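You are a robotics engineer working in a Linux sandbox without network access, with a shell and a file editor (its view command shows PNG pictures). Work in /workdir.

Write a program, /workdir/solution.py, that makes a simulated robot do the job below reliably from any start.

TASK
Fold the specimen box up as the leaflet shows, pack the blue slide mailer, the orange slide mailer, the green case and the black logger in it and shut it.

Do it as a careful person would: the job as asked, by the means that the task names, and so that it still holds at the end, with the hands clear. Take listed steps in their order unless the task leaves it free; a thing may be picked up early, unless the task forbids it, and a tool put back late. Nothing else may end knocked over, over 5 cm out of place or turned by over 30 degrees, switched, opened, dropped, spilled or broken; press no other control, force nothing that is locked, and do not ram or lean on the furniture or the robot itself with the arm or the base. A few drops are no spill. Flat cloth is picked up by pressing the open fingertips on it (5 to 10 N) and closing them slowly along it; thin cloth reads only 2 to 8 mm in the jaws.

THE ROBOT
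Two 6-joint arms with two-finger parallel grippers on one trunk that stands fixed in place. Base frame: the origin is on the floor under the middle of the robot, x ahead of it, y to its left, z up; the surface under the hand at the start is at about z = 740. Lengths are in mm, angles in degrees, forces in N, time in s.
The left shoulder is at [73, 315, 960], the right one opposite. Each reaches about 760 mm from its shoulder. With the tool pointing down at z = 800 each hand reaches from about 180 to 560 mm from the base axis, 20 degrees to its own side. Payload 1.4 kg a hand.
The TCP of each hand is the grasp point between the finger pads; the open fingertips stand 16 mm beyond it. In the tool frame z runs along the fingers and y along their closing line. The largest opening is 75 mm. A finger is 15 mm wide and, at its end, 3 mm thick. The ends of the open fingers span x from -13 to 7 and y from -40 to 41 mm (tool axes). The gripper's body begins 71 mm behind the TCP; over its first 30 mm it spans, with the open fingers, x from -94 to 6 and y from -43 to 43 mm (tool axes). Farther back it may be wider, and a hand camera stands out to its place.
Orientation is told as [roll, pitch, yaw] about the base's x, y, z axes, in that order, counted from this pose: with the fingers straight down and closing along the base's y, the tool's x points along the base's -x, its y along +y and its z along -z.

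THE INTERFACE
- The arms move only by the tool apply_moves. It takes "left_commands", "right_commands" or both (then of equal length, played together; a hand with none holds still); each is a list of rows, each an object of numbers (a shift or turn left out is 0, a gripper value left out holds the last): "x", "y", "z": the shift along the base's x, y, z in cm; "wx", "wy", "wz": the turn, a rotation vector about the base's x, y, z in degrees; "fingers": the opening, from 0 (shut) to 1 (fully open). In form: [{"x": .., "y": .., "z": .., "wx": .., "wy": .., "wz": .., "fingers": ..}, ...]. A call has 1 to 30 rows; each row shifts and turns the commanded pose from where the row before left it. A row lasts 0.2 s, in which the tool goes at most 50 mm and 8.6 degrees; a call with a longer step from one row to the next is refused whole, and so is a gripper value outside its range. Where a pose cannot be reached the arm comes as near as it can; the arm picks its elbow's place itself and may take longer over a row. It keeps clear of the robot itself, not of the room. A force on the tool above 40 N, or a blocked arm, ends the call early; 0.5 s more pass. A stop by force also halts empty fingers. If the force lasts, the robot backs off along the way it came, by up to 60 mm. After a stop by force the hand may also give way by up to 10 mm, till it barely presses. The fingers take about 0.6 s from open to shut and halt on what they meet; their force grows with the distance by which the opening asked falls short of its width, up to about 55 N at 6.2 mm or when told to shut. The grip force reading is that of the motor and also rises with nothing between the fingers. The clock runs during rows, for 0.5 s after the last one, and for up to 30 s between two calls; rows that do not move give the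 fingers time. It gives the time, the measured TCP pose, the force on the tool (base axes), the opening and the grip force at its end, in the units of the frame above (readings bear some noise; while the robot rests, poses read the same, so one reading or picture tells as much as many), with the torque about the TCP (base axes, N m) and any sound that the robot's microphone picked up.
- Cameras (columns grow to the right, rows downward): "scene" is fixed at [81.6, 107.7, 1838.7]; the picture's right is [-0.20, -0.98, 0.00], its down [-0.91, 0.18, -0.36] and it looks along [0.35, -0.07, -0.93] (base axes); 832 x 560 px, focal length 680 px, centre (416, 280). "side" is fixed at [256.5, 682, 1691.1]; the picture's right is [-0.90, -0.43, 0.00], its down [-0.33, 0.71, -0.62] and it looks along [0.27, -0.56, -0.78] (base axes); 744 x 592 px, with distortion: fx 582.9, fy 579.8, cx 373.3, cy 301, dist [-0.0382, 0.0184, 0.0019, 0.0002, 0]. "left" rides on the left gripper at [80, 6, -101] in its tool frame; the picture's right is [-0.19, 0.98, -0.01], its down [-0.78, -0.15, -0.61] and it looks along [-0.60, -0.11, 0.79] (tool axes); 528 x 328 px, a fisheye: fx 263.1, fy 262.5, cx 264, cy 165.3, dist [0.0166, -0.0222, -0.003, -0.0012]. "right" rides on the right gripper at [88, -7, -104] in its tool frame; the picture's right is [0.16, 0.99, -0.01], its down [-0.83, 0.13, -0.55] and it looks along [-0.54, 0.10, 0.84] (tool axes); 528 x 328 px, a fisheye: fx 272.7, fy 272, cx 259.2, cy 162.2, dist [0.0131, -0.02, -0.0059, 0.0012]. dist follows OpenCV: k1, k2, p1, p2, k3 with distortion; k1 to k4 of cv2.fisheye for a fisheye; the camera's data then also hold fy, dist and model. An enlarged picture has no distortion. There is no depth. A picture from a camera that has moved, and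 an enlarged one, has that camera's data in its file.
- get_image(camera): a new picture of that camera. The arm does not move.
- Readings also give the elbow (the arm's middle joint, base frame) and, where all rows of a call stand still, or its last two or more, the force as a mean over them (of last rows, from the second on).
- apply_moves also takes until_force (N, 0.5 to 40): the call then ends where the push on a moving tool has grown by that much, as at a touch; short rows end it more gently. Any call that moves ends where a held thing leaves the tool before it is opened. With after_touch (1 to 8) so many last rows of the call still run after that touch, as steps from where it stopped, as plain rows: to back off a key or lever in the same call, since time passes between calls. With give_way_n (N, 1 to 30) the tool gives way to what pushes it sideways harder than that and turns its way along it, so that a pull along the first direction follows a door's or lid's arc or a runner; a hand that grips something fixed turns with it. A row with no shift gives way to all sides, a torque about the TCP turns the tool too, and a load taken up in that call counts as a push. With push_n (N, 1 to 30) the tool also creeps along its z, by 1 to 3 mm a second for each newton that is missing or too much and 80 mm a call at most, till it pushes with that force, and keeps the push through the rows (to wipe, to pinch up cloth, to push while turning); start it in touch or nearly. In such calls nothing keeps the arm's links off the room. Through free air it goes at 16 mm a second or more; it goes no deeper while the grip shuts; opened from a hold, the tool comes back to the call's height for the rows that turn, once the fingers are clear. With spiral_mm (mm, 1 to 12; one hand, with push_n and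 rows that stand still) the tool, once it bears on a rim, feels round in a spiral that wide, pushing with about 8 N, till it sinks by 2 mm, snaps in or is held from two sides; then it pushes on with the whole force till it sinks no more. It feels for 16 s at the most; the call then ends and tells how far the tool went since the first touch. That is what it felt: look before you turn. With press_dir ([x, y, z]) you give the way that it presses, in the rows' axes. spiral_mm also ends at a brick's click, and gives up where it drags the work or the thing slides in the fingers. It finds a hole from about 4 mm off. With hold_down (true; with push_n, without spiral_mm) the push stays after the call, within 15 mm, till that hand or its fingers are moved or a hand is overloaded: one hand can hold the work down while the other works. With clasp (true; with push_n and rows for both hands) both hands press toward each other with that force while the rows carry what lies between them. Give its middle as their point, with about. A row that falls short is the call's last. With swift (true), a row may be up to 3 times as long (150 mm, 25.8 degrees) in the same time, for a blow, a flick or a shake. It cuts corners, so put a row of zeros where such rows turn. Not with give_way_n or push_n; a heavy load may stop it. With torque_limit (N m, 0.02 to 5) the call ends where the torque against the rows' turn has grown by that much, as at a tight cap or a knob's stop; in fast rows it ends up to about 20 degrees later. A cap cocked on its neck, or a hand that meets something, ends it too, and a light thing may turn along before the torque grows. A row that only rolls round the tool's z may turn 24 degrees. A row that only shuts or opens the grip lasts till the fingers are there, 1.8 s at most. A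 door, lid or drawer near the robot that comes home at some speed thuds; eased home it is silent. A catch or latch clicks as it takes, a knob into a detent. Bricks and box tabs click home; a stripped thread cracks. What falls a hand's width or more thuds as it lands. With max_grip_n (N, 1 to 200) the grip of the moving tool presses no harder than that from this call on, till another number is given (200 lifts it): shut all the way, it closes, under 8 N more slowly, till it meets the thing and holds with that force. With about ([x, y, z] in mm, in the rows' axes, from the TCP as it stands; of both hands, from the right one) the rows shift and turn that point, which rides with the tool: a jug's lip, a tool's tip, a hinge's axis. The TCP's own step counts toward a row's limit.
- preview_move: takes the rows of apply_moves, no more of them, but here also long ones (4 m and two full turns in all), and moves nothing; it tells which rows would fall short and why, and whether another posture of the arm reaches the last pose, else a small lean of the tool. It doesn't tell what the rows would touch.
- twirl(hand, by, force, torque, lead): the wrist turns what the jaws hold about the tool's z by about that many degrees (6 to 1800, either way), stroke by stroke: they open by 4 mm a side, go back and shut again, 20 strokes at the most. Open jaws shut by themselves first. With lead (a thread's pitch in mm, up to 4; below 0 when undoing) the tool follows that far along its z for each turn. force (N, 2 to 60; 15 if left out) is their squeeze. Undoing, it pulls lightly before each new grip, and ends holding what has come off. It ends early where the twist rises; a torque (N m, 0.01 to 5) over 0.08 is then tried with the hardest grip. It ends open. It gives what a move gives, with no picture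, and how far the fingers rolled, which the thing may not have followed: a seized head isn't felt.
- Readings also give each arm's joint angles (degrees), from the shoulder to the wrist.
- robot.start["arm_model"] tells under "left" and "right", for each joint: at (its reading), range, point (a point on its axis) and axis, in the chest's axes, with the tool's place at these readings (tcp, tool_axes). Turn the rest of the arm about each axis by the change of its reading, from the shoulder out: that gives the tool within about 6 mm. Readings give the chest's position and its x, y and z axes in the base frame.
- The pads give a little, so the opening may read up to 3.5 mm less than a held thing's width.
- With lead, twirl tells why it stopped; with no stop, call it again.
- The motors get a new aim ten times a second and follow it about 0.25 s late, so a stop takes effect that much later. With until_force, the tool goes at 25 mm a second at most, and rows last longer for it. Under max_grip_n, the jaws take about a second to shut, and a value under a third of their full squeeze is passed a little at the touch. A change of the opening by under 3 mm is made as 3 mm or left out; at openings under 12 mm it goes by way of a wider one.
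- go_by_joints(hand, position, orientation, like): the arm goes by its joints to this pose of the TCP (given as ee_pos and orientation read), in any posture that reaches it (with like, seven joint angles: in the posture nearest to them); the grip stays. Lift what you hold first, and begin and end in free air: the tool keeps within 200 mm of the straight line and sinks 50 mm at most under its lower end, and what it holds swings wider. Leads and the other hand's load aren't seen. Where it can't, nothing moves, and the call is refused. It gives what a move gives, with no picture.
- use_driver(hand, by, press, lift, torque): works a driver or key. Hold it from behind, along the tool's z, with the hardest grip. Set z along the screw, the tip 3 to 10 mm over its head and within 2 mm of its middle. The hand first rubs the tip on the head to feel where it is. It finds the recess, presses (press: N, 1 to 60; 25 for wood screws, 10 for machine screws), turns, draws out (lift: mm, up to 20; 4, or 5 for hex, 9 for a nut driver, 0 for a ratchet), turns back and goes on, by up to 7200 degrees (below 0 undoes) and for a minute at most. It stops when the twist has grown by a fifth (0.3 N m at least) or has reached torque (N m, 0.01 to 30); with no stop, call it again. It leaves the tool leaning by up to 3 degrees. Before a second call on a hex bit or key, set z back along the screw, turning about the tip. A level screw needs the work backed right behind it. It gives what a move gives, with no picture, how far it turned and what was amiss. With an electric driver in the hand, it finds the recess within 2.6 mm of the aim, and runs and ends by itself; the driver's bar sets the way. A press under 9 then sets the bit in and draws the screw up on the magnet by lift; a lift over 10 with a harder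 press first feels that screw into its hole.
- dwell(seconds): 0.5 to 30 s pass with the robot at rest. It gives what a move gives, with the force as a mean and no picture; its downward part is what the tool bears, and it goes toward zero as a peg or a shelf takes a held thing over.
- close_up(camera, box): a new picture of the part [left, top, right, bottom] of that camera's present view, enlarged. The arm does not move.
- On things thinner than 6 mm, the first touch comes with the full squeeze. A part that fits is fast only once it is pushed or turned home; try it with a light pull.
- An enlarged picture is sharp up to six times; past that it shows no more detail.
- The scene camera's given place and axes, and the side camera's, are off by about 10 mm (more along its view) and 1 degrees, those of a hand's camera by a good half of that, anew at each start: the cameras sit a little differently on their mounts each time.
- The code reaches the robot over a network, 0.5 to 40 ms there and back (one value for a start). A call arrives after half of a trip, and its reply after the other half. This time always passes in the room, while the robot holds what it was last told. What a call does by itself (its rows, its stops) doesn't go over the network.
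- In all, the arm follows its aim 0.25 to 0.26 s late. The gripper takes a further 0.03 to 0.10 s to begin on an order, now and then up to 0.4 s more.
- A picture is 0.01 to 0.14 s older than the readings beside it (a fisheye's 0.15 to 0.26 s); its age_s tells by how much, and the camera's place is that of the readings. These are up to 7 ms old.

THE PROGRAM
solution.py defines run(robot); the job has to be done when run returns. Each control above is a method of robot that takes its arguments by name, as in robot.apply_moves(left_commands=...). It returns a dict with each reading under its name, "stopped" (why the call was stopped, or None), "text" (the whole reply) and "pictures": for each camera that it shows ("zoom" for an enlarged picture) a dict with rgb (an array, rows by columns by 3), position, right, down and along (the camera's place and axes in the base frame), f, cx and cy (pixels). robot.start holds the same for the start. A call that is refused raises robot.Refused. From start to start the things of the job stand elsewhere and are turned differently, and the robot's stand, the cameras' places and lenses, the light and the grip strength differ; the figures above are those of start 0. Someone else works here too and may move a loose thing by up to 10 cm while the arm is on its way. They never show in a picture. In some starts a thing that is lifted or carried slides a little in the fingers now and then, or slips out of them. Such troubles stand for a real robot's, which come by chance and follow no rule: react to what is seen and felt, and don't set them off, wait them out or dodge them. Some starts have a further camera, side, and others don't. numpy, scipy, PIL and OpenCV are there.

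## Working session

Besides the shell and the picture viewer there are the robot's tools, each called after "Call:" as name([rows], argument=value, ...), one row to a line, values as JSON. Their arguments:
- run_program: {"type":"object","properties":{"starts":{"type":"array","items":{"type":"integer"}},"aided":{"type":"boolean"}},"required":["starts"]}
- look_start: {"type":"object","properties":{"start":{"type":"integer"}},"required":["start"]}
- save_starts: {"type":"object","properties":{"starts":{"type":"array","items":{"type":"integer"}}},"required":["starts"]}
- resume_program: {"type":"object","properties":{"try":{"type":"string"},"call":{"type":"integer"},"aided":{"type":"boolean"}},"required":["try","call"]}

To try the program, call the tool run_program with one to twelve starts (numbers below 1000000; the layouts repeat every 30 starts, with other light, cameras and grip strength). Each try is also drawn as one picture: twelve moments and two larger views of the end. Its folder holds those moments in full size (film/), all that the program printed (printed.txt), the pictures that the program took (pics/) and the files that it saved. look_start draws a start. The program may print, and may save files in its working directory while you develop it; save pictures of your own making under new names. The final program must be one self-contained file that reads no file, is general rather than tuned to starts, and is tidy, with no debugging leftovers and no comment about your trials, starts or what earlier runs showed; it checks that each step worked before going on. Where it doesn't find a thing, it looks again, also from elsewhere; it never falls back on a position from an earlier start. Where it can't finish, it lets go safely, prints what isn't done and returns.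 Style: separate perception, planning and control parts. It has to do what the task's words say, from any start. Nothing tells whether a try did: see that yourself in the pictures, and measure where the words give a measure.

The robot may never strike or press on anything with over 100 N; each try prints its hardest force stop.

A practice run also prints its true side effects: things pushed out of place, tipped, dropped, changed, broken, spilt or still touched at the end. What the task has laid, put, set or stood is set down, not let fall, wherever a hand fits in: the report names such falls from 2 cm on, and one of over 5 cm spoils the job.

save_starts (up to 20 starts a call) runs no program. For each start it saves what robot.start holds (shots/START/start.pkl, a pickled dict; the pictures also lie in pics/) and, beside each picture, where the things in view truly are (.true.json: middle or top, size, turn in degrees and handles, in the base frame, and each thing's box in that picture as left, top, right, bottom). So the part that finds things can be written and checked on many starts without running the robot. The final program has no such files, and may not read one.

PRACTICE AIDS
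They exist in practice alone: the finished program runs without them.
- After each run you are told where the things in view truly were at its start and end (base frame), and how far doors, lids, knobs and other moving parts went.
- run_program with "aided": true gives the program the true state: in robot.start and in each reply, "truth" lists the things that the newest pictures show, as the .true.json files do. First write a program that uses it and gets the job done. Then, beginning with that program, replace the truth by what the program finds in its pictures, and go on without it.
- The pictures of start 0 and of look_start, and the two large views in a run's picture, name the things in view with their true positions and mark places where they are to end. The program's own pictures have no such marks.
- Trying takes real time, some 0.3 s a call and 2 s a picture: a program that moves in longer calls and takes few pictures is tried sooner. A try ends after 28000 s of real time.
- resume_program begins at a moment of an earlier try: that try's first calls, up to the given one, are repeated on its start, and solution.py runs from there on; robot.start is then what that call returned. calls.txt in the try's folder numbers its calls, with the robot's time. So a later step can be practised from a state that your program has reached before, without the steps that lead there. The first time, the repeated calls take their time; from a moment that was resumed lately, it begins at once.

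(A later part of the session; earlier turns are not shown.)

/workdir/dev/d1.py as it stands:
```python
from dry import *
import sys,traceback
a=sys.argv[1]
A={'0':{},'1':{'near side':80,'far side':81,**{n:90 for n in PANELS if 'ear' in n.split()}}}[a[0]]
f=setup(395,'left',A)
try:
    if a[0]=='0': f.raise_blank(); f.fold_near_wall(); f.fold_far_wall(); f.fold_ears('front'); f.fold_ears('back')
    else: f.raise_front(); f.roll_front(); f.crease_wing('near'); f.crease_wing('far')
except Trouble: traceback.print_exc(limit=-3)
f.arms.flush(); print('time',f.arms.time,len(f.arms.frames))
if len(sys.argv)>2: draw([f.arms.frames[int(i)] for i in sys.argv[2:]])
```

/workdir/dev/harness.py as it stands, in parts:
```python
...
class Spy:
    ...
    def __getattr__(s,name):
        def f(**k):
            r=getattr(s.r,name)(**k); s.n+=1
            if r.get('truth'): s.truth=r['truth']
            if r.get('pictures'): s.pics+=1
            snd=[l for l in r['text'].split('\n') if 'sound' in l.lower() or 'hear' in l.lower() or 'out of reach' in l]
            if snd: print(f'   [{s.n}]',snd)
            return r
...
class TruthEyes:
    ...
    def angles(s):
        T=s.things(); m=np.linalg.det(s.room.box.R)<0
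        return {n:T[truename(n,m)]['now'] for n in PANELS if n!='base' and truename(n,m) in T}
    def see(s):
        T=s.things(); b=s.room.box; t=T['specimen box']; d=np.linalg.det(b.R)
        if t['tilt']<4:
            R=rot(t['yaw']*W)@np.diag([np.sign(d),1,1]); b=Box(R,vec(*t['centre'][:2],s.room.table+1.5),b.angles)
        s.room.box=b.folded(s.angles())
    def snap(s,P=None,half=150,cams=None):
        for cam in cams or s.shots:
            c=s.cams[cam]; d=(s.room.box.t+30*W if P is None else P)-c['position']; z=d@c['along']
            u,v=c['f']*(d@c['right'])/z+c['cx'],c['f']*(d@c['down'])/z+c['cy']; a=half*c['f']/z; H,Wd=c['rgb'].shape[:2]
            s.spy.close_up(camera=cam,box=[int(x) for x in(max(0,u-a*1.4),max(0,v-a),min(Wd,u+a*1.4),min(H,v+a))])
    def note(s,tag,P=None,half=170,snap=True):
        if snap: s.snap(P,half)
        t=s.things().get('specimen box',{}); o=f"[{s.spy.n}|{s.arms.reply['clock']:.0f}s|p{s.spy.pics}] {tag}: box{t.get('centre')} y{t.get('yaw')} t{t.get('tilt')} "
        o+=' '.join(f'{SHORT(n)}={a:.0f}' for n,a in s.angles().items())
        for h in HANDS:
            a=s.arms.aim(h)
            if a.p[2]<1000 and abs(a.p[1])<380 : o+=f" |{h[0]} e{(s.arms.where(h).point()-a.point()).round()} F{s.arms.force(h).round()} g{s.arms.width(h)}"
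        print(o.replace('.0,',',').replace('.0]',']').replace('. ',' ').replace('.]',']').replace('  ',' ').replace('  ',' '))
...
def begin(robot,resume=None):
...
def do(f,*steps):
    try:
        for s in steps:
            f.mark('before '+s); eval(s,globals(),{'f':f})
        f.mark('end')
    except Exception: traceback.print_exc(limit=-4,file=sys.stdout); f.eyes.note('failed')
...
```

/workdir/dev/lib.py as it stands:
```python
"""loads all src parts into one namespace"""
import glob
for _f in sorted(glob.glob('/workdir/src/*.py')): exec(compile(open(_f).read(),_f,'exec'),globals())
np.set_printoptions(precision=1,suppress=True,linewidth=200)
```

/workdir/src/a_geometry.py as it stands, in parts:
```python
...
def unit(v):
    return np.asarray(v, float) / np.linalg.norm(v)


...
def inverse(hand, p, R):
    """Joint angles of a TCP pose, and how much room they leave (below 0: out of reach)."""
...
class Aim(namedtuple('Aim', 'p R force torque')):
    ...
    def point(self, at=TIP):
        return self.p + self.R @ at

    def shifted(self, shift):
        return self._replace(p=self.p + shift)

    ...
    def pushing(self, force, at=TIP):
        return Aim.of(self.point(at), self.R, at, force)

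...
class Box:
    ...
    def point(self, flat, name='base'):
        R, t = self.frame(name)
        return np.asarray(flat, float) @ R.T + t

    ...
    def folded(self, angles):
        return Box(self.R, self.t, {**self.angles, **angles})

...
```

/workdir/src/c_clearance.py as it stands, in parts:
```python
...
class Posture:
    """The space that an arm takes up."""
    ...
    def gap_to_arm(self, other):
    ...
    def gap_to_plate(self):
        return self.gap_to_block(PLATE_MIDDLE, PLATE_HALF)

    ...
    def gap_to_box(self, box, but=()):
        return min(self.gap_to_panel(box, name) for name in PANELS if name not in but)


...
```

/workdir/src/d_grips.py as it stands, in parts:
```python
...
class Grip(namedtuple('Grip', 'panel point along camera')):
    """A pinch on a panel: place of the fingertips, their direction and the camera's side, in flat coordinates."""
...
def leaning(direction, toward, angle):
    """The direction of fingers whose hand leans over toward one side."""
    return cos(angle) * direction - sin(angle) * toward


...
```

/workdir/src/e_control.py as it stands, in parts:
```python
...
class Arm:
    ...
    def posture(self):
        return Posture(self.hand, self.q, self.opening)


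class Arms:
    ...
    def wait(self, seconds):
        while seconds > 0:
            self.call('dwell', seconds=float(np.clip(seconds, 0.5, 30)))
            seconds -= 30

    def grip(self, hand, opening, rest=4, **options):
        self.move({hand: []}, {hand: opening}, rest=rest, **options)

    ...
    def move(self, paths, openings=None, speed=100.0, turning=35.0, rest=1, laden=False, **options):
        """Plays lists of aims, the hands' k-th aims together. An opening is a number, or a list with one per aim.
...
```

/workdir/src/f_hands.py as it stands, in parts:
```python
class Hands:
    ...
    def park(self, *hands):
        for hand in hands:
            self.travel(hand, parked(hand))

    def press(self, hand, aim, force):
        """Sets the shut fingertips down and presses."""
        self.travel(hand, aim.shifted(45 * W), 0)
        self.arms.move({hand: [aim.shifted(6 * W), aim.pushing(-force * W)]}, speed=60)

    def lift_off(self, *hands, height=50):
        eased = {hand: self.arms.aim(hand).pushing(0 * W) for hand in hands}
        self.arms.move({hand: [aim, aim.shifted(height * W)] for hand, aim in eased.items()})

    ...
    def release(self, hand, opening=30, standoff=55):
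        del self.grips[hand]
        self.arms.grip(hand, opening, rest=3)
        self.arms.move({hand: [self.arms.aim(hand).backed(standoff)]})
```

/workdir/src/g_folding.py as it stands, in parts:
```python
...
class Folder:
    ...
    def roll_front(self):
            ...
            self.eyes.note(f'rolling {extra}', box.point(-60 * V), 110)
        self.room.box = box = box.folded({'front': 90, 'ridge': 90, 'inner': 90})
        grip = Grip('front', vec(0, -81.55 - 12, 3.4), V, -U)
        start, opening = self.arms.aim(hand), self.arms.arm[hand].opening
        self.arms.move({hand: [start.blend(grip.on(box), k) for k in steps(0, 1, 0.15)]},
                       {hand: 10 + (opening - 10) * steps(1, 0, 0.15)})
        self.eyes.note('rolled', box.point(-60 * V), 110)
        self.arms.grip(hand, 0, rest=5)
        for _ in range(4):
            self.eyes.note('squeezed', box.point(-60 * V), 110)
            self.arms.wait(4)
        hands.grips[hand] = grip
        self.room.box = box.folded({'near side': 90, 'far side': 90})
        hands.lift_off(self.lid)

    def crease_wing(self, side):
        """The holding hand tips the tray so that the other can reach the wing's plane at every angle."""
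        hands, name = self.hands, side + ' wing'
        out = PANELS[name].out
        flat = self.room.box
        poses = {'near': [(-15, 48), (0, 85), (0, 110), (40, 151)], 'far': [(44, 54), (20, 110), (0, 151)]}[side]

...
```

Call:
resume_program(try="023_start0", call=113, aided=true)

```text
start 0: the program ran to its end; ended at 412 s after 35 calls; force stops 0; side effects: referral front is still touched; referral inner is still touched; picture: runs/028_start0/film.png
truly, at the start (base frame, mm): specimen box middle [473.0, -13.0, 741.0], turned -7.0 degrees; blue slide mailer middle [622.0, -324.0, 748.0], turned -24.0 degrees; specimen box inside top [473.0, -11.0, 743.0], turned -7.0 degrees; orange slide mailer middle [668.0, 454.0, 748.0], turned -146.0 degrees; green case middle [535.0, 404.0, 749.0], turned 144.0 degrees; black logger middle [449.0, 414.0, 748.0], turned -19.0 degrees; specimen box inner wall middle [453.0, -176.0, 741.0], turned to -0.0 degrees (shut 90.0, open 0.0); specimen box wall top middle [456.0, -148.0, 741.0], turned to -0.0 degrees (shut 90.0, open 0.0); specimen box left front ear middle [344.0, -105.0, 741.0], turned to -0.0 degrees (shut 90.0, open 0.0); specimen box front wall middle [460.0, -119.0, 741.0], turned to -0.0 degrees (shut 90.0, open 0.0); specimen box right front ear middle [576.0, -133.0, 741.0], turned to -0.0 degrees (shut 90.0, open 0.0)
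truly, at the end (base frame, mm): specimen box middle [399.0, 0.0, 741.0], turned 0.0 degrees; blue slide mailer middle [622.0, -324.0, 748.0], turned -24.0 degrees; specimen box inside top [399.0, 2.0, 743.0], turned 0.0 degrees; orange slide mailer middle [668.0, 454.0, 748.0], turned -146.0 degrees; green case middle [535.0, 404.0, 749.0], turned 144.0 degrees; black logger middle [449.0, 414.0, 748.0], turned -19.0 degrees; specimen box front wall middle [399.0, -82.0, 767.0], turned to 89.7 degrees (shut 90.0, open 0.0); specimen box inner wall middle [399.0, -75.0, 769.0], turned to 102.4 degrees (shut 90.0, open 0.0); specimen box wall top middle [399.0, -79.0, 793.0], turned to 78.0 degrees (shut 90.0, open 0.0); specimen box right front ear middle [461.0, -79.0, 768.0], turned to 89.6 degrees (shut 90.0, open 0.0); specimen box left front ear middle [336.0, -78.0, 768.0], turned to 89.6 degrees (shut 90.0, open 0.0); specimen box back wall middle [400.0, 107.0, 742.0], turned to 0.7 degrees (shut 90.0, open 0.0); specimen box left back ear middle [336.0, 79.0, 768.0], turned to 89.4 degrees (shut 90.0, open 0.0); specimen box right back ear middle [463.0, 78.0, 768.0], turned to 90.0 degrees (shut 90.0, open 0.0); specimen box right side middle [491.0, -1.0, 767.0], turned to 88.7 degrees (shut 90.0, open 0.0); specimen box left side middle [307.0, 0.0, 767.0], turned to 88.7 degrees (shut 90.0, open 0.0)
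truly, parts that move: specimen box inner wall turns from 90 (shut) to 0 (open) degrees: -0 at the start, -0 to 107.9 on the way, 102.4 at the end; specimen box wall top turns from 90 (shut) to 0 (open) degrees: -0 at the start, -0 to 98.1 on the way, 78 at the end; specimen box left front ear turns from 90 (shut) to 0 (open) degrees: -0 at the start, -0 to 93.9 on the way, 89.6 at the end; specimen box front wall turns from 90 (shut) to 0 (open) degrees: -0 at the start, -0 to 90.6 on the way, 89.7 at the end; specimen box right front ear turns from 90 (shut) to 0 (open) degrees: -0 at the start, -0 to 93.9 on the way, 89.6 at the end; specimen box left back ear turns from 90 (shut) to 0 (open) degrees: 89.4 at the start, 89.4 to 89.4 on the way, 89.4 at the end; specimen box left side turns from 90 (shut) to 0 (open) degrees: 86 at the start, 86 to 90.6 on the way, 88.7 at the end; specimen box back wall turns from 90 (shut) to 0 (open) degrees: 0.6 at the start, 0.6 to 0.7 on the way, 0.7 at the end
```

```bash
cd /workdir; dev/o
```

```text
== before f.roll_front(): call 113
[120|381s|p1] rolling 0.0: box[399, 1, 741] y0.0 t0 front=91 ridge=98 inner=22 fs=90 ffe=93 fbe=90 ns=90 nfe=93 nbe=89 |l e[-3 7 -1] F[-1 0 22] g0.0 |r e[0 1 0] F[0 -1 5] g43.0
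[123|382s|p3] rolling 0.0: box[399, 1, 741] y0.0 t0 front=91 ridge=98 inner=35 fs=91 ffe=93 fbe=90 ns=91 nfe=93 nbe=89 |l e[-3 7 -1] F[-2 1 22] g0.0 |r e[0 0 -1] F[-1 -2 5] g37.2
[126|384s|p5] rolling 0.0: box[399, 1, 741] y0.0 t0 front=90 ridge=98 inner=46 fs=91 ffe=92 fbe=90 ns=91 nfe=92 nbe=89 |l e[-3 7 -1] F[-2 0 22] g0.0 |r e[1 1 -1] F[-1 -2 6] g32.4
[129|386s|p7] rolling 0.0: box[399, 1, 741] y0.0 t0 front=89 ridge=97 inner=60 fs=90 ffe=90 fbe=90 ns=90 nfe=90 nbe=89 |l e[-3 7 -1] F[0 0 22] g0.0 |r e[1 0 -5] F[1 1 3] g26.8
[133|390s|p9] rolled: box[399, 0, 741] y0.0 t0 front=90 ridge=77 inner=102 fs=89 ffe=90 fbe=90 ns=89 nfe=90 nbe=89 |l e[-4 9 -3] F[-2 2 25] g0.0 |r e[0 -3 -4] F[-2 0 -1] g9.8
[136|391s|p11] squeezed: box[399, 0, 741] y0.0 t0 front=90 ridge=78 inner=102 fs=89 ffe=90 fbe=90 ns=89 nfe=90 nbe=89 |l e[-4 9 -3] F[-1 1 25] g0.0 |r e[1 -3 -3] F[1 1 1] g8.4
[139|396s|p13] squeezed: box[399, 0, 741] y0.0 t0 front=90 ridge=78 inner=102 fs=89 ffe=90 fbe=90 ns=89 nfe=90 nbe=89 |l e[-4 9 -3] F[-2 1 25] g0.0 |r e[1 -3 -3] F[1 -1 1] g8.4
[142|400s|p15] squeezed: box[399, 0, 741] y0.0 t0 front=90 ridge=78 inner=102 fs=89 ffe=90 fbe=90 ns=89 nfe=90 nbe=89 |l e[-4 9 -3] F[-1 1 24] g0.0 |r e[1 -3 -3] F[1 0 0] g8.4
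[145|405s|p17] squeezed: box[399, 0, 741] y0.0 t0 front=90 ridge=78 inner=102 fs=89 ffe=90 fbe=90 ns=89 nfe=90 nbe=89 |l e[-4 9 -3] F[-2 2 24] g0.0 |r e[1 -3 -3] F[1 0 1] g8.4
== end: call 148
```

```bash
cd /workdir; python3 - <<'E'
p='src/g_folding.py'; s=open(p).read()
s=s.replace('''        for _ in range(4):
            self.eyes.note('squeezed', box.point(-60 * V), 110)
            self.arms.wait(4)
        hands.grips[hand] = grip
''','''        self.eyes.note('squeezed', box.point(-60 * V), 110)
        hands.grips[hand] = grip
        hands.release(hand, 25, 60)
        self.eyes.note('released', box.point(-60 * V), 110)
        top = box.aim(vec(0, -77, 53), -W, -V)
        hands.press(hand, top, 10)
        self.eyes.note('pressed', box.point(-60 * V), 110)
        self.arms.move({hand: [top.pushing(-25 * W)]})
        self.eyes.note('pressed', box.point(-60 * V), 110)
        hands.lift_off(hand)
        self.eyes.note('off', box.point(-60 * V), 110)
''')
open(p,'w').write(s)
p='dev/harness.py'; s=open(p).read()
s=s.replace('''snd=[l for l in r['text'].split('\\n') if 'sound' in l.lower() or 'hear' in l.lower() or 'out of reach' in l]''',
'''snd=[l[:200] for l in r['text'].split('\\n') if l.strip() and not l.startswith(('left_','right_','chest','clock'))] if name in('apply_moves','dwell') else 0''')
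open(p,'w').write(s)
E
cd dev; python3 d1.py 1 | grep roll_
```

```text
27 roll_front:176 | r far front ear -3 fing
31 press:26<roll_front:182 | arms -17 crank/crank
32 roll_front:184 | arms -17 crank/crank
33 lift_off:30<roll_front:186 | arms -17 crank/crank
34 lift_off:30<roll_front:189 | arms -17 crank/crankTraceback (most recent call last):
  File "/workdir/dev/d1.py", line 8, in <module>
    else: f.raise_front(); f.roll_front(); f.crease_wing('near'); f.crease_wing('far')
                                           ~~~~~~~~~~~~~^^^^^^^^
  File "/workdir/src/g_folding.py", line 201, in crease_wing
    hands.carry(between((0, 0), (poses[0][0], 0)))
    ~~~~~~~~~~~^^^^^^^^^^^^^^^^^^^^^^^^^^^^^^^^^^^
  File "/workdir/src/f_hands.py", line 51, in carry
    self.arms.move({hand: [grip.on(box) for box in boxes] for hand, grip in self.grips.items()}, **pace)
    ~~~~~~~~~~~~~~^^^^^^^^^^^^^^^^^^^^^^^^^^^^^^^^^^^^^^^^^^^^^^^^^^^^^^^^^^^^^^^^^^^^^^^^^^^^^^^^^^^^^^
  File "/workdir/dev/dry.py", line 34, in move
    super().move(*a,**k)
    ~~~~~~~~~~~~^^^^^^^^
  File "/workdir/src/e_control.py", line 98, in move
    plan = self._plan(paths, openings or {}, speed, turning)
  File "/workdir/src/e_control.py", line 113, in _plan
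    for k in range(max(len(path) for path in paths.values())):
                   ~~~^^^^^^^^^^^^^^^^^^^^^^^^^^^^^^^^^^^^^^
ValueError: max() iterable argument is empty
```

Call:
resume_program(try="023_start0", call=113, aided=true)

```text
start 0: the program ran to its end; ended at 409 s after 40 calls; force stops 0; side effects: none; picture: runs/029_start0/film.png
truly, at the start (base frame, mm): specimen box middle [473.0, -13.0, 741.0], turned -7.0 degrees; blue slide mailer middle [622.0, -324.0, 748.0], turned -24.0 degrees; specimen box inside top [473.0, -11.0, 743.0], turned -7.0 degrees; orange slide mailer middle [668.0, 454.0, 748.0], turned -146.0 degrees; green case middle [535.0, 404.0, 749.0], turned 144.0 degrees; black logger middle [449.0, 414.0, 748.0], turned -19.0 degrees; specimen box inner wall middle [453.0, -176.0, 741.0], turned to -0.0 degrees (shut 90.0, open 0.0); specimen box wall top middle [456.0, -148.0, 741.0], turned to -0.0 degrees (shut 90.0, open 0.0); specimen box left front ear middle [344.0, -105.0, 741.0], turned to -0.0 degrees (shut 90.0, open 0.0); specimen box front wall middle [460.0, -119.0, 741.0], turned to -0.0 degrees (shut 90.0, open 0.0); specimen box right front ear middle [576.0, -133.0, 741.0], turned to -0.0 degrees (shut 90.0, open 0.0)
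truly, at the end (base frame, mm): specimen box middle [398.0, -2.0, 741.0], turned 0.0 degrees; blue slide mailer middle [622.0, -324.0, 748.0], turned -24.0 degrees; specimen box inside top [398.0, 0.0, 743.0], turned 0.0 degrees; orange slide mailer middle [668.0, 454.0, 748.0], turned -146.0 degrees; green case middle [535.0, 404.0, 749.0], turned 144.0 degrees; black logger middle [449.0, 414.0, 748.0], turned -19.0 degrees; specimen box wall top middle [398.0, -80.0, 794.0], turned to 69.8 degrees (shut 90.0, open 0.0); specimen box back wall middle [399.0, 106.0, 742.0], turned to 0.9 degrees (shut 90.0, open 0.0); specimen box left back ear middle [335.0, 77.0, 768.0], turned to 89.4 degrees (shut 90.0, open 0.0); specimen box right back ear middle [462.0, 76.0, 768.0], turned to 90.0 degrees (shut 90.0, open 0.0); specimen box inner wall middle [398.0, -76.0, 770.0], turned to 108.0 degrees (shut 90.0, open 0.0); specimen box front wall middle [398.0, -83.0, 767.0], turned to 89.7 degrees (shut 90.0, open 0.0); specimen box left front ear middle [335.0, -80.0, 768.0], turned to 89.6 degrees (shut 90.0, open 0.0); specimen box right front ear middle [461.0, -80.0, 768.0], turned to 89.6 degrees (shut 90.0, open 0.0); specimen box left side middle [306.0, -1.0, 767.0], turned to 88.3 degrees (shut 90.0, open 0.0); specimen box right side middle [491.0, -2.0, 767.0], turned to 88.6 degrees (shut 90.0, open 0.0)
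truly, parts that move: specimen box inner wall turns from 90 (shut) to 0 (open) degrees: -0 at the start, -0 to 110.3 on the way, 108 at the end; specimen box wall top turns from 90 (shut) to 0 (open) degrees: -0 at the start, -0 to 98.1 on the way, 69.8 at the end; specimen box left front ear turns from 90 (shut) to 0 (open) degrees: -0 at the start, -0 to 94.4 on the way, 89.6 at the end; specimen box front wall turns from 90 (shut) to 0 (open) degrees: -0 at the start, -0 to 90.6 on the way, 89.7 at the end; specimen box right front ear turns from 90 (shut) to 0 (open) degrees: -0 at the start, -0 to 94.1 on the way, 89.6 at the end; specimen box left back ear turns from 90 (shut) to 0 (open) degrees: 89.4 at the start, 89.4 to 89.4 on the way, 89.4 at the end; specimen box left side turns from 90 (shut) to 0 (open) degrees: 86 at the start, 86 to 90.5 on the way, 88.3 at the end; specimen box back wall turns from 90 (shut) to 0 (open) degrees: 0.6 at the start, 0.6 to 0.9 on the way, 0.9 at the end
```

```bash
cd /workdir; dev/o | cut -c1-260
```

```text
== before f.roll_front(): call 113
 [114] ["left joints allow a turn about the tool's z of: [50.0, -190.0]"]
 [115] ["left joints allow a turn about the tool's z of: [50.0, -190.0]"]
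 [116] ["right joints allow a turn about the tool's z of: [120.0, -120.0]"]
 [117] ["right joints allow a turn about the tool's z of: [120.0, -120.0]"]
 [118] ["right joints allow a turn about the tool's z of: [90.0, -150.0]"]
 [119] ["right joints allow a turn about the tool's z of: [90.0, -150.0]"]
[120|381s|p1] rolling 0.0: box[399, 1, 741] y0.0 t0 front=91 ridge=98 inner=22 fs=90 ffe=93 fbe=90 ns=90 nfe=93 nbe=89 |l e[-2 7 -1] F[-1 0 23] g0.0 |r e[0 1 0] F[0 -1 5] g43.0
 [122] ["right joints allow a turn about the tool's z of: [90.0, -150.0]"]
[123|382s|p3] rolling 0.0: box[399, 1, 741] y0.0 t0 front=91 ridge=98 inner=36 fs=90 ffe=93 fbe=90 ns=90 nfe=93 nbe=89 |l e[-2 7 -1] F[-2 1 23] g0.0 |r e[0 1 -2] F[-1 -2 5] g37.4
 [125] ["right joints allow a turn about the tool's z of: [90.0, -150.0]", 'stopped in row 2 (right hand): the held thing left the tool; the commanded pose is now the measured one']
 [126] ["left joints allow a turn about the tool's z of: [50.0, -190.0]", "right joints allow a turn about the tool's z of: [90.0, -150.0]"]
[127|385s|p5] rolling 0.0: box[398, -1, 741] y0.0 t0 front=90 ridge=98 inner=47 fs=90 ffe=92 fbe=90 ns=90 nfe=92 nbe=89 |l e[-5 10 -3] F[-2 1 25] g0.0 |r e[-1 -1 -2] F[2 -2 7] g31.8
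 [129] ["right joints allow a turn about the tool's z of: [90.0, -150.0]"]
[130|386s|p7] rolling 0.0: box[398, -1, 741] y0.0 t0 front=90 ridge=98 inner=58 fs=90 ffe=92 fbe=90 ns=90 nfe=92 nbe=89 |l e[-4 8 -2] F[-2 2 26] g0.0 |r e[-1 -1 -5] F[0 -4 4] g26.8
 [132] ["right joints allow a turn about the tool's z of: [90.0, -150.0]", 'stopped in row 8 (right hand): the held thing left the tool; the commanded pose is now the measured one']
 [133] ["left joints allow a turn about the tool's z of: [50.0, -190.0]", "right joints allow a turn about the tool's z of: [90.0, -150.0]"]
[134|390s|p9] rolled: box[398, -1, 741] y0.0 t0 front=90 ridge=70 inner=109 fs=89 ffe=90 fbe=90 ns=88 nfe=90 nbe=89 |l e[-4 8 -2] F[-1 2 26] g0.0 |r e[0 -3 -2] F[0 0 0] g10.4
 [136] ["right joints allow a turn about the tool's z of: [90.0, -150.0]"]
[137|392s|p11] squeezed: box[398, -1, 741] y0.0 t0 front=90 ridge=70 inner=110 fs=89 ffe=90 fbe=90 ns=88 nfe=90 nbe=89 |l e[-5 9 -3] F[0 2 25] g0.0 |r e[0 -4 -2] F[0 0 4] g8.4
 [139] ["right joints allow a turn about the tool's z of: [90.0, -150.0]"]
 [140] ["right joints allow a turn about the tool's z of: [90.0, -150.0]"]
[141|395s|p13] released: box[398, -1, 741] y0.0 t0 front=90 ridge=70 inner=109 fs=89 ffe=90 fbe=90 ns=88 nfe=90 nbe=89 |l e[-5 9 -3] F[-2 2 25] g0.0 |r e[0 -4 0] F[0 1 0] g24.4
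 [143] ["right joints allow a turn about the tool's z of: [180.0, -60.0]"]
 [144] ["right joints allow a turn about the tool's z of: [180.0, -60.0]"]
[145|401s|p15] pressed: box[398, -1, 741] y0.0 t0 front=90 ridge=70 inner=108 fs=89 ffe=90 fbe=90 ns=88 nfe=90 nbe=89 |l e[-5 9 -3] F[0 2 25] g0.0 |r e[-4 -1 -1] F[0 0 10] g0.0
 [147] ["right joints allow a turn about the tool's z of: [180.0, -60.0]"]
[148|402s|p17] pressed: box[398, -1, 741] y0.0 t0 front=90 ridge=70 inner=108 fs=89 ffe=90 fbe=90 ns=88 nfe=90 nbe=89 |l e[-5 9 -3] F[-2 1 24] g0.0 |r e[-5 -1 -3] F[0 0 26] g0.0
 [150] ["right joints allow a turn about the tool's z of: [180.0, -60.0]"]
[151|406s|p19] off: box[398, -1, 741] y0.0 t0 front=90 ridge=70 inner=108 fs=89 ffe=90 fbe=90 ns=88 nfe=90 nbe=89 |l e[-5 9 -3] F[-1 1 26] g0.0 |r e[0 1 -1] F[0 0 0] g0.0
 [153] ["left joints allow a turn about the tool's z of: [50.0, -190.0]"]
== end: call 153
```

```bash
cd /workdir; python3 - <<'E'
p='src/g_folding.py'; s=open(p).read()
a=s.index("        hands.grips[hand] = grip\n        hands.release(hand, 25, 60)"); b=s.index("        self.room.box = box.folded({'near side': 90, 'far side': 90})")
s=s[:a]+'''        self.arms.grip(hand, 0, rest=6, max_grip_n=12)
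        self.eyes.note('light', box.point(-60 * V), 110)
        self.arms.move({hand: [grip.on(box, -14 * W)]}, rest=5)
        self.eyes.note('down', box.point(-60 * V), 110)
        self.arms.move({hand: [grip.on(box)]}, max_grip_n=200)
        self.eyes.note('full', box.point(-60 * V), 110)
        self.arms.grip(hand, 25)
        self.eyes.note('released', box.point(-60 * V), 110)
        self.arms.grip(hand, 0)
        hands.grips[hand] = grip
'''+s[b:]
open(p,'w').write(s)
p='dev/harness.py'; s=open(p).read()
s=s.replace("('left_','right_','chest','clock')","('left','right','chest','clock')")
open(p,'w').write(s)
E
cd dev; python3 d1.py 1 | grep roll_
```

```text
27 roll_front:176 | r far front ear -3 fing
28 roll_front:178 | r far front ear -3 fing
29 roll_front:180 | r far front ear -3 fing
30 roll_front:182 | r far front ear -3 fing
```

Call:
resume_program(try="023_start0", call=113, aided=true)

```text
start 0: the program ran to its end; ended at 408 s after 39 calls; force stops 0; side effects: referral front is still touched; referral inner is still touched; picture: runs/030_start0/film.png
truly, at the start (base frame, mm): specimen box middle [473.0, -13.0, 741.0], turned -7.0 degrees; blue slide mailer middle [622.0, -324.0, 748.0], turned -24.0 degrees; specimen box inside top [473.0, -11.0, 743.0], turned -7.0 degrees; orange slide mailer middle [668.0, 454.0, 748.0], turned -146.0 degrees; green case middle [535.0, 404.0, 749.0], turned 144.0 degrees; black logger middle [449.0, 414.0, 748.0], turned -19.0 degrees; specimen box inner wall middle [453.0, -176.0, 741.0], turned to -0.0 degrees (shut 90.0, open 0.0); specimen box wall top middle [456.0, -148.0, 741.0], turned to -0.0 degrees (shut 90.0, open 0.0); specimen box left front ear middle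 [344.0, -105.0, 741.0], turned to -0.0 degrees (shut 90.0, open 0.0); specimen box front wall middle [460.0, -119.0, 741.0], turned to -0.0 degrees (shut 90.0, open 0.0); specimen box right front ear middle [576.0, -133.0, 741.0], turned to -0.0 degrees (shut 90.0, open 0.0)
truly, at the end (base frame, mm): specimen box middle [396.0, -4.0, 741.0], turned 0.0 degrees; blue slide mailer middle [622.0, -324.0, 748.0], turned -24.0 degrees; specimen box inside top [396.0, -2.0, 743.0], turned 0.0 degrees; orange slide mailer middle [668.0, 454.0, 748.0], turned -146.0 degrees; green case middle [535.0, 404.0, 749.0], turned 144.0 degrees; black logger middle [449.0, 414.0, 748.0], turned -19.0 degrees; specimen box front wall middle [396.0, -86.0, 767.0], turned to 90.0 degrees (shut 90.0, open 0.0); specimen box inner wall middle [396.0, -79.0, 769.0], turned to 108.8 degrees (shut 90.0, open 0.0); specimen box wall top middle [396.0, -82.0, 794.0], turned to 71.4 degrees (shut 90.0, open 0.0); specimen box right front ear middle [459.0, -83.0, 768.0], turned to 89.6 degrees (shut 90.0, open 0.0); specimen box left front ear middle [333.0, -82.0, 768.0], turned to 89.6 degrees (shut 90.0, open 0.0); specimen box back wall middle [397.0, 103.0, 742.0], turned to 0.7 degrees (shut 90.0, open 0.0); specimen box left back ear middle [333.0, 75.0, 768.0], turned to 89.4 degrees (shut 90.0, open 0.0); specimen box right back ear middle [460.0, 74.0, 768.0], turned to 90.0 degrees (shut 90.0, open 0.0); specimen box right side middle [488.0, -4.0, 767.0], turned to 88.4 degrees (shut 90.0, open 0.0); specimen box left side middle [304.0, -4.0, 767.0], turned to 88.4 degrees (shut 90.0, open 0.0)
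truly, parts that move: specimen box inner wall turns from 90 (shut) to 0 (open) degrees: -0 at the start, -0 to 110.2 on the way, 108.8 at the end; specimen box wall top turns from 90 (shut) to 0 (open) degrees: -0 at the start, -0 to 98.1 on the way, 71.4 at the end; specimen box left front ear turns from 90 (shut) to 0 (open) degrees: -0 at the start, -0 to 95.2 on the way, 89.6 at the end; specimen box front wall turns from 90 (shut) to 0 (open) degrees: -0 at the start, -0 to 90.6 on the way, 90 at the end; specimen box right front ear turns from 90 (shut) to 0 (open) degrees: -0 at the start, -0 to 94.9 on the way, 89.6 at the end; specimen box left back ear turns from 90 (shut) to 0 (open) degrees: 89.4 at the start, 89.4 to 89.4 on the way, 89.4 at the end; specimen box left side turns from 90 (shut) to 0 (open) degrees: 86 at the start, 86 to 90.5 on the way, 88.4 at the end; specimen box back wall turns from 90 (shut) to 0 (open) degrees: 0.6 at the start, 0.6 to 0.9 on the way, 0.7 at the end
```

```bash
cd /workdir; dev/o | cut -c1-260
```

```text
== before f.roll_front(): call 113
[120|381s|p1] rolling 0.0: box[399, 1, 741] y0.0 t0 front=91 ridge=98 inner=24 fs=90 ffe=93 fbe=90 ns=90 nfe=93 nbe=89 |l e[-3 7 -1] F[-2 0 23] g0.0 |r e[0 1 -1] F[-2 -2 5] g43.0
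[123|382s|p3] rolling 0.0: box[399, 1, 741] y0.0 t0 front=91 ridge=98 inner=35 fs=90 ffe=93 fbe=90 ns=90 nfe=93 nbe=89 |l e[-3 7 -1] F[-2 0 22] g0.0 |r e[-1 1 -1] F[0 -2 5] g37.2
 [125] ['stopped in row 2 (right hand): the held thing left the tool; the commanded pose is now the measured one']
[127|385s|p5] rolling 0.0: box[398, -1, 741] y0.0 t0 front=90 ridge=98 inner=47 fs=90 ffe=92 fbe=90 ns=90 nfe=92 nbe=89 |l e[-3 7 -1] F[-2 0 24] g0.0 |r e[-2 -1 -3] F[1 -3 7] g31.8
 [129] ['stopped in row 2 (right hand): the held thing left the tool; the commanded pose is now the measured one']
[131|387s|p7] rolling 0.0: box[396, -4, 741] y0.0 t0 front=90 ridge=98 inner=58 fs=90 ffe=92 fbe=90 ns=90 nfe=92 nbe=89 |l e[-3 8 -2] F[-3 0 26] g0.0 |r e[-4 -4 -5] F[-2 -3 6] g26.4
[134|389s|p9] rolled: box[396, -4, 741] y0.0 t0 front=90 ridge=69 inner=108 fs=89 ffe=90 fbe=90 ns=88 nfe=90 nbe=89 |l e[-4 8 -2] F[-2 2 26] g0.0 |r e[-3 -4 -2] F[1 -3 6] g11.2
[137|396s|p11] squeezed: box[396, -4, 741] y0.0 t0 front=90 ridge=70 inner=110 fs=89 ffe=90 fbe=90 ns=88 nfe=90 nbe=89 |l e[-4 8 -2] F[-1 2 24] g0.0 |r e[-4 -5 -2] F[0 -1 3] g8.6
[140|398s|p13] light: box[396, -4, 741] y0.0 t0 front=90 ridge=70 inner=110 fs=89 ffe=90 fbe=90 ns=88 nfe=90 nbe=89 |l e[-4 8 -2] F[0 1 24] g0.0 |r e[-4 -5 -2] F[0 -1 2] g8.6
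[143|400s|p15] down: box[396, -4, 741] y0.0 t0 front=90 ridge=70 inner=110 fs=89 ffe=90 fbe=90 ns=88 nfe=90 nbe=89 |l e[-4 8 -2] F[-1 2 24] g0.0 |r e[-4 -6 -4] F[0 -1 13] g8.6
[146|402s|p17] full: box[396, -4, 741] y0.0 t0 front=90 ridge=70 inner=110 fs=89 ffe=90 fbe=90 ns=88 nfe=90 nbe=89 |l e[-4 8 -2] F[-2 1 27] g0.0 |r e[-3 -5 -3] F[-1 -1 2] g8.6
[149|404s|p19] released: box[396, -4, 741] y0.0 t0 front=90 ridge=70 inner=109 fs=89 ffe=90 fbe=90 ns=88 nfe=90 nbe=89 |l e[-4 8 -2] F[-2 1 27] g0.0 |r e[-1 -4 -3] F[-1 0 1] g24.6
== end: call 152
```

```bash
cd /workdir; sed -i "s/ g{s.arms.width(h)}\"/ g{s.arms.width(h)}\/{s.arms.reply[h+'_grasp_force']:.0f}\"/" dev/harness.py; cat > solution.py <<'E'
import sys; sys.path.insert(0,'/workdir/dev')
from harness import *
def test(f):
    h=f.front; A=f.arms; box=f.room.box; grip=f.hands.grips[h]
    def note(t):
        f.eyes.note(t,snap=False); a=f.eyes.angles(); print('      ',a['front'],a['ridge'],a['inner'])
    f.eyes.snap(box.point(-60*V),110)
    note('start')
    for n in (6,12,20):
        A.grip(h,20); note('open')
        A.grip(h,0,rest=10,max_grip_n=n); note(f'shut {n}')
        A.move({h:[grip.on(box,-16*W)]},rest=5); note('down')
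        A.grip(h,20); A.move({h:[grip.on(box).shifted(6*W)]}); 
    A.move({h:[grip.on(box).shifted(70*W)]},max_grip_n=200); note('up'); f.hands.park(f.lid); f.eyes.see(); box=f.room.box
    top = box.aim(vec(0, -76, 53), -W, -V)
    f.hands.press(h, top, 10); note('pressed')
    A.move({h: [top.pushing(-25 * W)]}); note('pressed')
    f.hands.lift_off(h); note('off')
def run(robot):
    f=begin(robot,'030'); f.eyes.shots=('scene',); f.test=lambda:test(f)
    do(f,"f.test()")
E
```

```text
(no output)
```

Call:
resume_program(try="030_start0", call=152, aided=true)

```text
start 0: the program ran to its end; ended at 416 s after 6 calls; force stops 1, the hardest at 40 N; side effects: none; picture: runs/031_start0/film.png
truly, at the start (base frame, mm): specimen box middle [473.0, -13.0, 741.0], turned -7.0 degrees; blue slide mailer middle [622.0, -324.0, 748.0], turned -24.0 degrees; specimen box inside top [473.0, -11.0, 743.0], turned -7.0 degrees; orange slide mailer middle [668.0, 454.0, 748.0], turned -146.0 degrees; green case middle [535.0, 404.0, 749.0], turned 144.0 degrees; black logger middle [449.0, 414.0, 748.0], turned -19.0 degrees; specimen box inner wall middle [453.0, -176.0, 741.0], turned to -0.0 degrees (shut 90.0, open 0.0); specimen box wall top middle [456.0, -148.0, 741.0], turned to -0.0 degrees (shut 90.0, open 0.0); specimen box left front ear middle [344.0, -105.0, 741.0], turned to -0.0 degrees (shut 90.0, open 0.0); specimen box front wall middle [460.0, -119.0, 741.0], turned to -0.0 degrees (shut 90.0, open 0.0); specimen box right front ear middle [576.0, -133.0, 741.0], turned to -0.0 degrees (shut 90.0, open 0.0)
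truly, at the end (base frame, mm): specimen box middle [397.0, -3.0, 741.0], turned 0.0 degrees; blue slide mailer middle [622.0, -324.0, 748.0], turned -24.0 degrees; specimen box inside top [397.0, -1.0, 743.0], turned 0.0 degrees; orange slide mailer middle [668.0, 454.0, 748.0], turned -146.0 degrees; green case middle [535.0, 404.0, 749.0], turned 144.0 degrees; black logger middle [449.0, 414.0, 748.0], turned -19.0 degrees; specimen box front wall middle [396.0, -85.0, 767.0], turned to 89.8 degrees (shut 90.0, open 0.0); specimen box inner wall middle [396.0, -78.0, 770.0], turned to 108.8 degrees (shut 90.0, open 0.0); specimen box wall top middle [396.0, -81.0, 794.0], turned to 69.6 degrees (shut 90.0, open 0.0); specimen box right front ear middle [459.0, -82.0, 768.0], turned to 89.6 degrees (shut 90.0, open 0.0); specimen box left front ear middle [333.0, -81.0, 768.0], turned to 89.6 degrees (shut 90.0, open 0.0); specimen box back wall middle [397.0, 104.0, 742.0], turned to 0.8 degrees (shut 90.0, open 0.0); specimen box left back ear middle [334.0, 76.0, 768.0], turned to 89.4 degrees (shut 90.0, open 0.0); specimen box right back ear middle [461.0, 75.0, 768.0], turned to 90.0 degrees (shut 90.0, open 0.0); specimen box right side middle [489.0, -4.0, 767.0], turned to 88.4 degrees (shut 90.0, open 0.0); specimen box left side middle [304.0, -2.0, 767.0], turned to 88.4 degrees (shut 90.0, open 0.0)
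truly, parts that move: specimen box inner wall turns from 90 (shut) to 0 (open) degrees: -0 at the start, -0 to 110.2 on the way, 108.8 at the end; specimen box wall top turns from 90 (shut) to 0 (open) degrees: -0 at the start, -0 to 98.1 on the way, 69.6 at the end; specimen box left front ear turns from 90 (shut) to 0 (open) degrees: -0 at the start, -0 to 95.2 on the way, 89.6 at the end; specimen box front wall turns from 90 (shut) to 0 (open) degrees: -0 at the start, -0 to 90.6 on the way, 89.8 at the end; specimen box right front ear turns from 90 (shut) to 0 (open) degrees: -0 at the start, -0 to 94.9 on the way, 89.6 at the end; specimen box left back ear turns from 90 (shut) to 0 (open) degrees: 89.4 at the start, 89.4 to 89.4 on the way, 89.4 at the end; specimen box left side turns from 90 (shut) to 0 (open) degrees: 86 at the start, 86 to 90.5 on the way, 88.4 at the end; specimen box back wall turns from 90 (shut) to 0 (open) degrees: 0.6 at the start, 0.6 to 0.9 on the way, 0.8 at the end
```

```bash
cd /workdir; dev/o | sed 's/|l.*|r/|r/; s/ fs=.*nbe=[0-9]*//' | cut -c1-260
```

```text
== before f.test(): call 152
[153|408s|p1] start: box[396, -4, 741] y0.0 t0 front=90 ridge=71 inner=109 |r e[-1 -5 -4] F[0 -1 4] g8.4/55
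 90.0 71.4 108.8
[154|410s|p1] open: box[396, -4, 741] y0.0 t0 front=90 ridge=70 inner=108 |r e[-1 -5 -4] F[0 0 0] g20.4/0
 89.8 69.8 108.5
[155|413s|p1] shut 6: box[396, -3, 742] y0.0 t0 front=90 ridge=72 inner=108 |r e[0 -4 -4] F[0 0 -1] g8.8/20
 89.9 71.7 108.5
[156|416s|p1] down: box[396, -3, 741] y0.0 t0 front=90 ridge=72 inner=108 |r e[0 -5 -6] F[0 0 14] g8.8/20
 89.9 72.1 108.0
 [157] ['stops so far: 1, the hardest at 40 N', 'stopped in row 2 (right hand): the force on the tool passed its limit at 40 N (the readings are from after the stop); the commanded pose is now the measured one']
Traceback (most recent call last):
 File "solution.py", line 13, in test
 A.grip(h,20); A.move({h:[grip.on(box).shifted(6*W)]});
 ~~~~~~^^^^^^
 File "/workdir/src/e_control.py", line 78, in grip
 self.move({hand: []}, {hand: opening}, rest=rest, **options)
 ~~~~~~~~~^^^^^^^^^^^^^^^^^^^^^^^^^^^^^^^^^^^^^^^^^^^^^^^^^^^
 File "/workdir/src/e_control.py", line 104, in move
 self._play(plan + [still] * rest, laden, options)
 ~~~~~~~~~~^^^^^^^^^^^^^^^^^^^^^^^^^^^^^^^^^^^^^^^
 File "/workdir/src/e_control.py", line 168, in _play
 raise (Dropped if 'held thing left' in stop else Trouble)('a move ended early: ' + (stop or 'out of reach'))
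lib.Trouble: a move ended early: stopped in row 2 (right hand): the force on the tool passed its limit at 40 N (the readings are from after the stop); the commanded pose is now the measured one
[158|416s|p2] failed: box[397, -3, 741] y0.0 t0 front=90 ridge=70 inner=109 |r e[0 0 0] F[0 0 0] g19.8/0
```

```bash
cd /workdir; cat > solution.py <<'E'
import sys; sys.path.insert(0,'/workdir/dev')
from harness import *
def test(f):
    h=f.front; A=f.arms; f.eyes.see(); box=f.room.box; grip=f.hands.grips[h]._replace(point=vec(0,-81.55-14,3.4))
    def note(t):
        f.eyes.note(t,snap=False); a=f.eyes.angles(); print('      ',a['front'],a['ridge'],a['inner'])
    f.eyes.snap(box.point(-60*V),110)
    note('start')
    A.grip(h,20); A.move({h:[grip.on(box)]})
    for n in (9.8,9.2,8.5):
        A.grip(h,20); note('open')
        A.grip(h,n+3.3); A.grip(h,n,rest=10); note(f'shut {n}')
    A.grip(h,20); note('open')
    grip=grip._replace(point=grip.point+35*U,camera=-U)
    A.move({h:[grip.on(box)]})
    top = box.aim(vec(-50, -76, 53), leaning(-W,unit(V-0.4*U),38), V)
    print(Posture(f.lid,inverse(f.lid,*top[:2])[0],0).gap_to_arm(A.arm[h].posture()))
    A.grip(h,12.3); A.grip(h,9); note('shut')
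    f.hands.press(f.lid, top, 10); note('pressed')
    A.move({f.lid: [top.pushing(-18 * W)]}); note('pressed')
    A.move({f.lid: [top.pushing(-28 * W)]}); note('pressed')
    f.hands.lift_off(f.lid); note('off')
    A.grip(h,20); note('open')
def run(robot):
    f=begin(robot,'030'); f.eyes.shots=('scene',); f.test=lambda:test(f)
    do(f,"f.test()")
E
cat > dev/t3.py <<'E'
from lib import *
box=Box(np.eye(3),vec(396,0,741.5)).folded({n:90 for n in PANELS if n.split()[-1] in('side','ear','front','ridge','inner')})
for cam in (-U,U):
  for gu in (0,35,-35):
    for pu in (-60,-40,0,40,60):
      best=None
      for az in (-1,-.4,0,.4,1):
        for lean in (25,32,38):
            g=Grip('front',vec(gu,-95,3.4),V,cam).on(box); q,r=inverse('right',*g[:2]); P=Posture('right',q,10)
            t=box.aim(vec(pu,-76,53),leaning(-W,unit(V+az*U),lean),V); q2,r2=inverse('left',*t[:2]); Q=Posture('left',q2,0)
            gap=P.gap_to_arm(Q)
            if min(r,r2)>8 and gap>25 and (best is None or (lean,-gap)<best[:2]): best=(lean,-round(gap),az,round(r),round(r2))
      if best: print(cam,gu,pu,best)
E
cd dev; python3 t3.py
```

```text
(no output)
```

```bash
cd /workdir; cat > dev/t3.py <<'E'
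from lib import *
box=Box(np.eye(3),vec(396,0,741.5)).folded({n:90 for n in PANELS if n.split()[-1] in('side','ear','front','ridge','inner')})
res=[]
for cam in (-U,U):
  for gu in (0,40,-40):
   for gl in (0,20,35,-20,-35):
    g=Grip('front',vec(gu,-95,3.4),leaning(V,U,gl),cam).on(box); q,r=inverse('right',*g[:2]); P=Posture('right',q,10)
    if r<8 or P.gap_to_box(box,but=('front','ridge','inner','far front ear','near front ear'))<3: continue
    for pu in (-60,-40,0,40,60):
      best=None
      for az in (-2,-1,-.4,0,.4,1,2):
        for lean in (25,35):
          for c in (V,-U):
            t=box.aim(vec(pu,-76,53),leaning(-W,unit(V+az*U),lean),c); q2,r2=inverse('left',*t[:2]); Q=Posture('left',q2,0)
            gap=P.gap_to_arm(Q)
            if r2>8 and Q.gap_to_plate()>25: res.append((round(gap),cam[0],gu,gl,pu,az,lean,c[1],round(r),round(r2)))
for r in sorted(res)[::-1][:25]: print(*r)
print([r for r in sorted(res)[::-1] if r[3]==0][:3])
E
cd dev; python3 t3.py
```

```text
23 -1.0 -40 -35 40 0.4 35 1.0 43 8
19 -1.0 -40 -35 60 0 35 1.0 43 29
17 -1.0 -40 -35 60 0 25 1.0 43 14
15 -1.0 -40 -20 60 0 35 -0.0 57 21
12 -1.0 -40 -35 60 0 35 -0.0 43 21
12 -1.0 -40 -35 40 0 35 -0.0 43 30
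9 -1.0 0 -35 60 0 35 -0.0 51 21
4 -1.0 -40 -20 60 -0.4 35 -0.0 57 43
4 -1.0 -40 -35 40 -0.4 35 -0.0 43 51
2 -1.0 -40 -20 40 0 35 -0.0 57 30
1 -1.0 -40 -35 60 0 25 -0.0 43 9
1 -1.0 -40 -35 60 -0.4 25 1.0 43 28
1 -1.0 -40 -35 40 0 35 1.0 43 37
1 -1.0 -40 -35 0 0.4 35 -0.0 43 20
0 -1.0 -40 -20 40 0 25 -0.0 57 17
0 -1.0 -40 -35 40 0 25 1.0 43 22
-2 -1.0 -40 -35 60 -0.4 35 -0.0 43 43
-3 -1.0 -40 20 -60 -0.4 35 -0.0 19 62
-3 -1.0 -40 -20 40 0.4 35 1.0 57 8
-4 -1.0 0 0 -60 -0.4 35 -0.0 41 62
-5 -1.0 -40 -20 60 0 25 -0.0 57 9
-5 -1.0 -40 -35 60 -0.4 25 -0.0 43 24
-6 -1.0 0 -35 60 -0.4 35 -0.0 51 43
-6 -1.0 -40 -35 60 -0.4 35 1.0 43 49
-6 -1.0 -40 -35 40 0 25 -0.0 43 17
[(-4, np.float64(-1.0), 0, 0, -60, -0.4, 35, np.float64(-0.0), 41, 62), (-9, np.float64(-1.0), 40, 0, -60, 0, 35, np.float64(-0.0), 29, 62), (-9, np.float64(-1.0), 40, 0, -60, -2, 35, np.float64(1.0), 29, 67)]
```

```bash
cd /workdir; cat > solution.py <<'E'
import sys; sys.path.insert(0,'/workdir/dev')
from harness import *
def test(f):
    h=f.front; A=f.arms; f.eyes.see(); box=f.room.box; grip=f.hands.grips[h]._replace(point=vec(0,-81.55-18,3.4))
    def note(t):
        f.eyes.note(t,snap=False); a=f.eyes.angles(); print('      ',a['front'],a['ridge'],a['inner'])
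    f.eyes.snap(box.point(-60*V),110)
    note('start'); f.hands.park(f.lid)
    A.grip(h,20); A.move({h:[grip.on(box)]})
    for n in (9.8,9.2,8.5):
        A.grip(h,20); A.move({h:[grip.on(box)]}); note('open')
        A.grip(h,n+3.3); A.grip(h,n,rest=10); note(f'shut {n}')
        A.move({h:[grip.on(box,-6*W)]},rest=5); note('down')
        A.move({h:[grip.on(box)]})
    A.grip(h,20); note('open')
    A.move({h:[grip.on(box).shifted(70*W)]}); f.eyes.see(); box=f.room.box
    top = box.aim(vec(0, -76, 53), -W, -V)
    f.hands.press(h, top, 10); note('pressed')
    A.move({h: [top.pushing(-25 * W)]}); note('pressed')
    f.hands.lift_off(h); note('off')
def run(robot):
    f=begin(robot,'030'); f.eyes.shots=('scene',); f.test=lambda:test(f)
    do(f,"f.test()")
E
```

```text
(no output)
```

Call:
resume_program(try="030_start0", call=152, aided=true)

```text
start 0: the program ran to its end; ended at 462 s after 28 calls; force stops 0; side effects: referral front is still touched; referral inner is still touched; referral flap is still touched; picture: runs/032_start0/film.png
truly, at the start (base frame, mm): specimen box middle [473.0, -13.0, 741.0], turned -7.0 degrees; blue slide mailer middle [622.0, -324.0, 748.0], turned -24.0 degrees; specimen box inside top [473.0, -11.0, 743.0], turned -7.0 degrees; orange slide mailer middle [668.0, 454.0, 748.0], turned -146.0 degrees; green case middle [535.0, 404.0, 749.0], turned 144.0 degrees; black logger middle [449.0, 414.0, 748.0], turned -19.0 degrees; specimen box inner wall middle [453.0, -176.0, 741.0], turned to -0.0 degrees (shut 90.0, open 0.0); specimen box wall top middle [456.0, -148.0, 741.0], turned to -0.0 degrees (shut 90.0, open 0.0); specimen box left front ear middle [344.0, -105.0, 741.0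], turned to -0.0 degrees (shut 90.0, open 0.0); specimen box front wall middle [460.0, -119.0, 741.0], turned to -0.0 degrees (shut 90.0, open 0.0); specimen box right front ear middle [576.0, -133.0, 741.0], turned to -0.0 degrees (shut 90.0, open 0.0)
truly, at the end (base frame, mm): specimen box middle [394.0, -23.0, 824.0], turned 73.0 degrees; blue slide mailer middle [622.0, -324.0, 748.0], turned -24.0 degrees; specimen box inside top [392.0, -22.0, 825.0], turned 73.0 degrees; orange slide mailer middle [668.0, 454.0, 748.0], turned -146.0 degrees; green case middle [535.0, 404.0, 749.0], turned 144.0 degrees; black logger middle [449.0, 414.0, 748.0], turned -19.0 degrees; specimen box inner wall middle [453.0, -53.0, 870.0], turned to 112.2 degrees (shut 90.0, open 0.0); specimen box front wall middle [459.0, -54.0, 869.0], turned to 90.1 degrees (shut 90.0, open 0.0); specimen box wall top middle [448.0, -57.0, 894.0], turned to 67.7 degrees (shut 90.0, open 0.0); specimen box left front ear middle [439.0, -112.0, 854.0], turned to 89.7 degrees (shut 90.0, open 0.0); specimen box right side middle [411.0, 59.0, 871.0], turned to 88.4 degrees (shut 90.0, open 0.0); specimen box left side middle [360.0, -112.0, 826.0], turned to 88.3 degrees (shut 90.0, open 0.0); specimen box right back ear middle [332.0, 59.0, 845.0], turned to 89.9 degrees (shut 90.0, open 0.0); specimen box left back ear middle [297.0, -59.0, 813.0], turned to 89.4 degrees (shut 90.0, open 0.0); specimen box back wall middle [297.0, 14.0, 796.0], turned to -2.3 degrees (shut 90.0, open 0.0); specimen box lid middle [207.0, 49.0, 765.0], turned to -0.4 degrees (shut 90.0, open 0.0)
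truly, parts that move: specimen box inner wall turns from 90 (shut) to 0 (open) degrees: -0 at the start, -0 to 119.9 on the way, 112.2 at the end; specimen box wall top turns from 90 (shut) to 0 (open) degrees: -0 at the start, -0 to 71.4 on the way, 67.7 at the end; specimen box left front ear turns from 90 (shut) to 0 (open) degrees: -0 at the start, -0 to 90 on the way, 89.7 at the end; specimen box front wall turns from 90 (shut) to 0 (open) degrees: -0 at the start, -0 to 90.5 on the way, 90.1 at the end; specimen box right front ear turns from 90 (shut) to 0 (open) degrees: -0 at the start, -0 to -0 on the way, -0 at the end; specimen box back wall turns from 90 (shut) to 0 (open) degrees: 0.7 at the start, -4.9 to 3 on the way, -2.3 at the end; specimen box left back ear turns from 90 (shut) to 0 (open) degrees: 89.4 at the start, 89.4 to 89.4 on the way, 89.4 at the end; specimen box right back ear turns from 90 (shut) to 0 (open) degrees: 90 at the start, 89.9 to 90 on the way, 89.9 at the end
```

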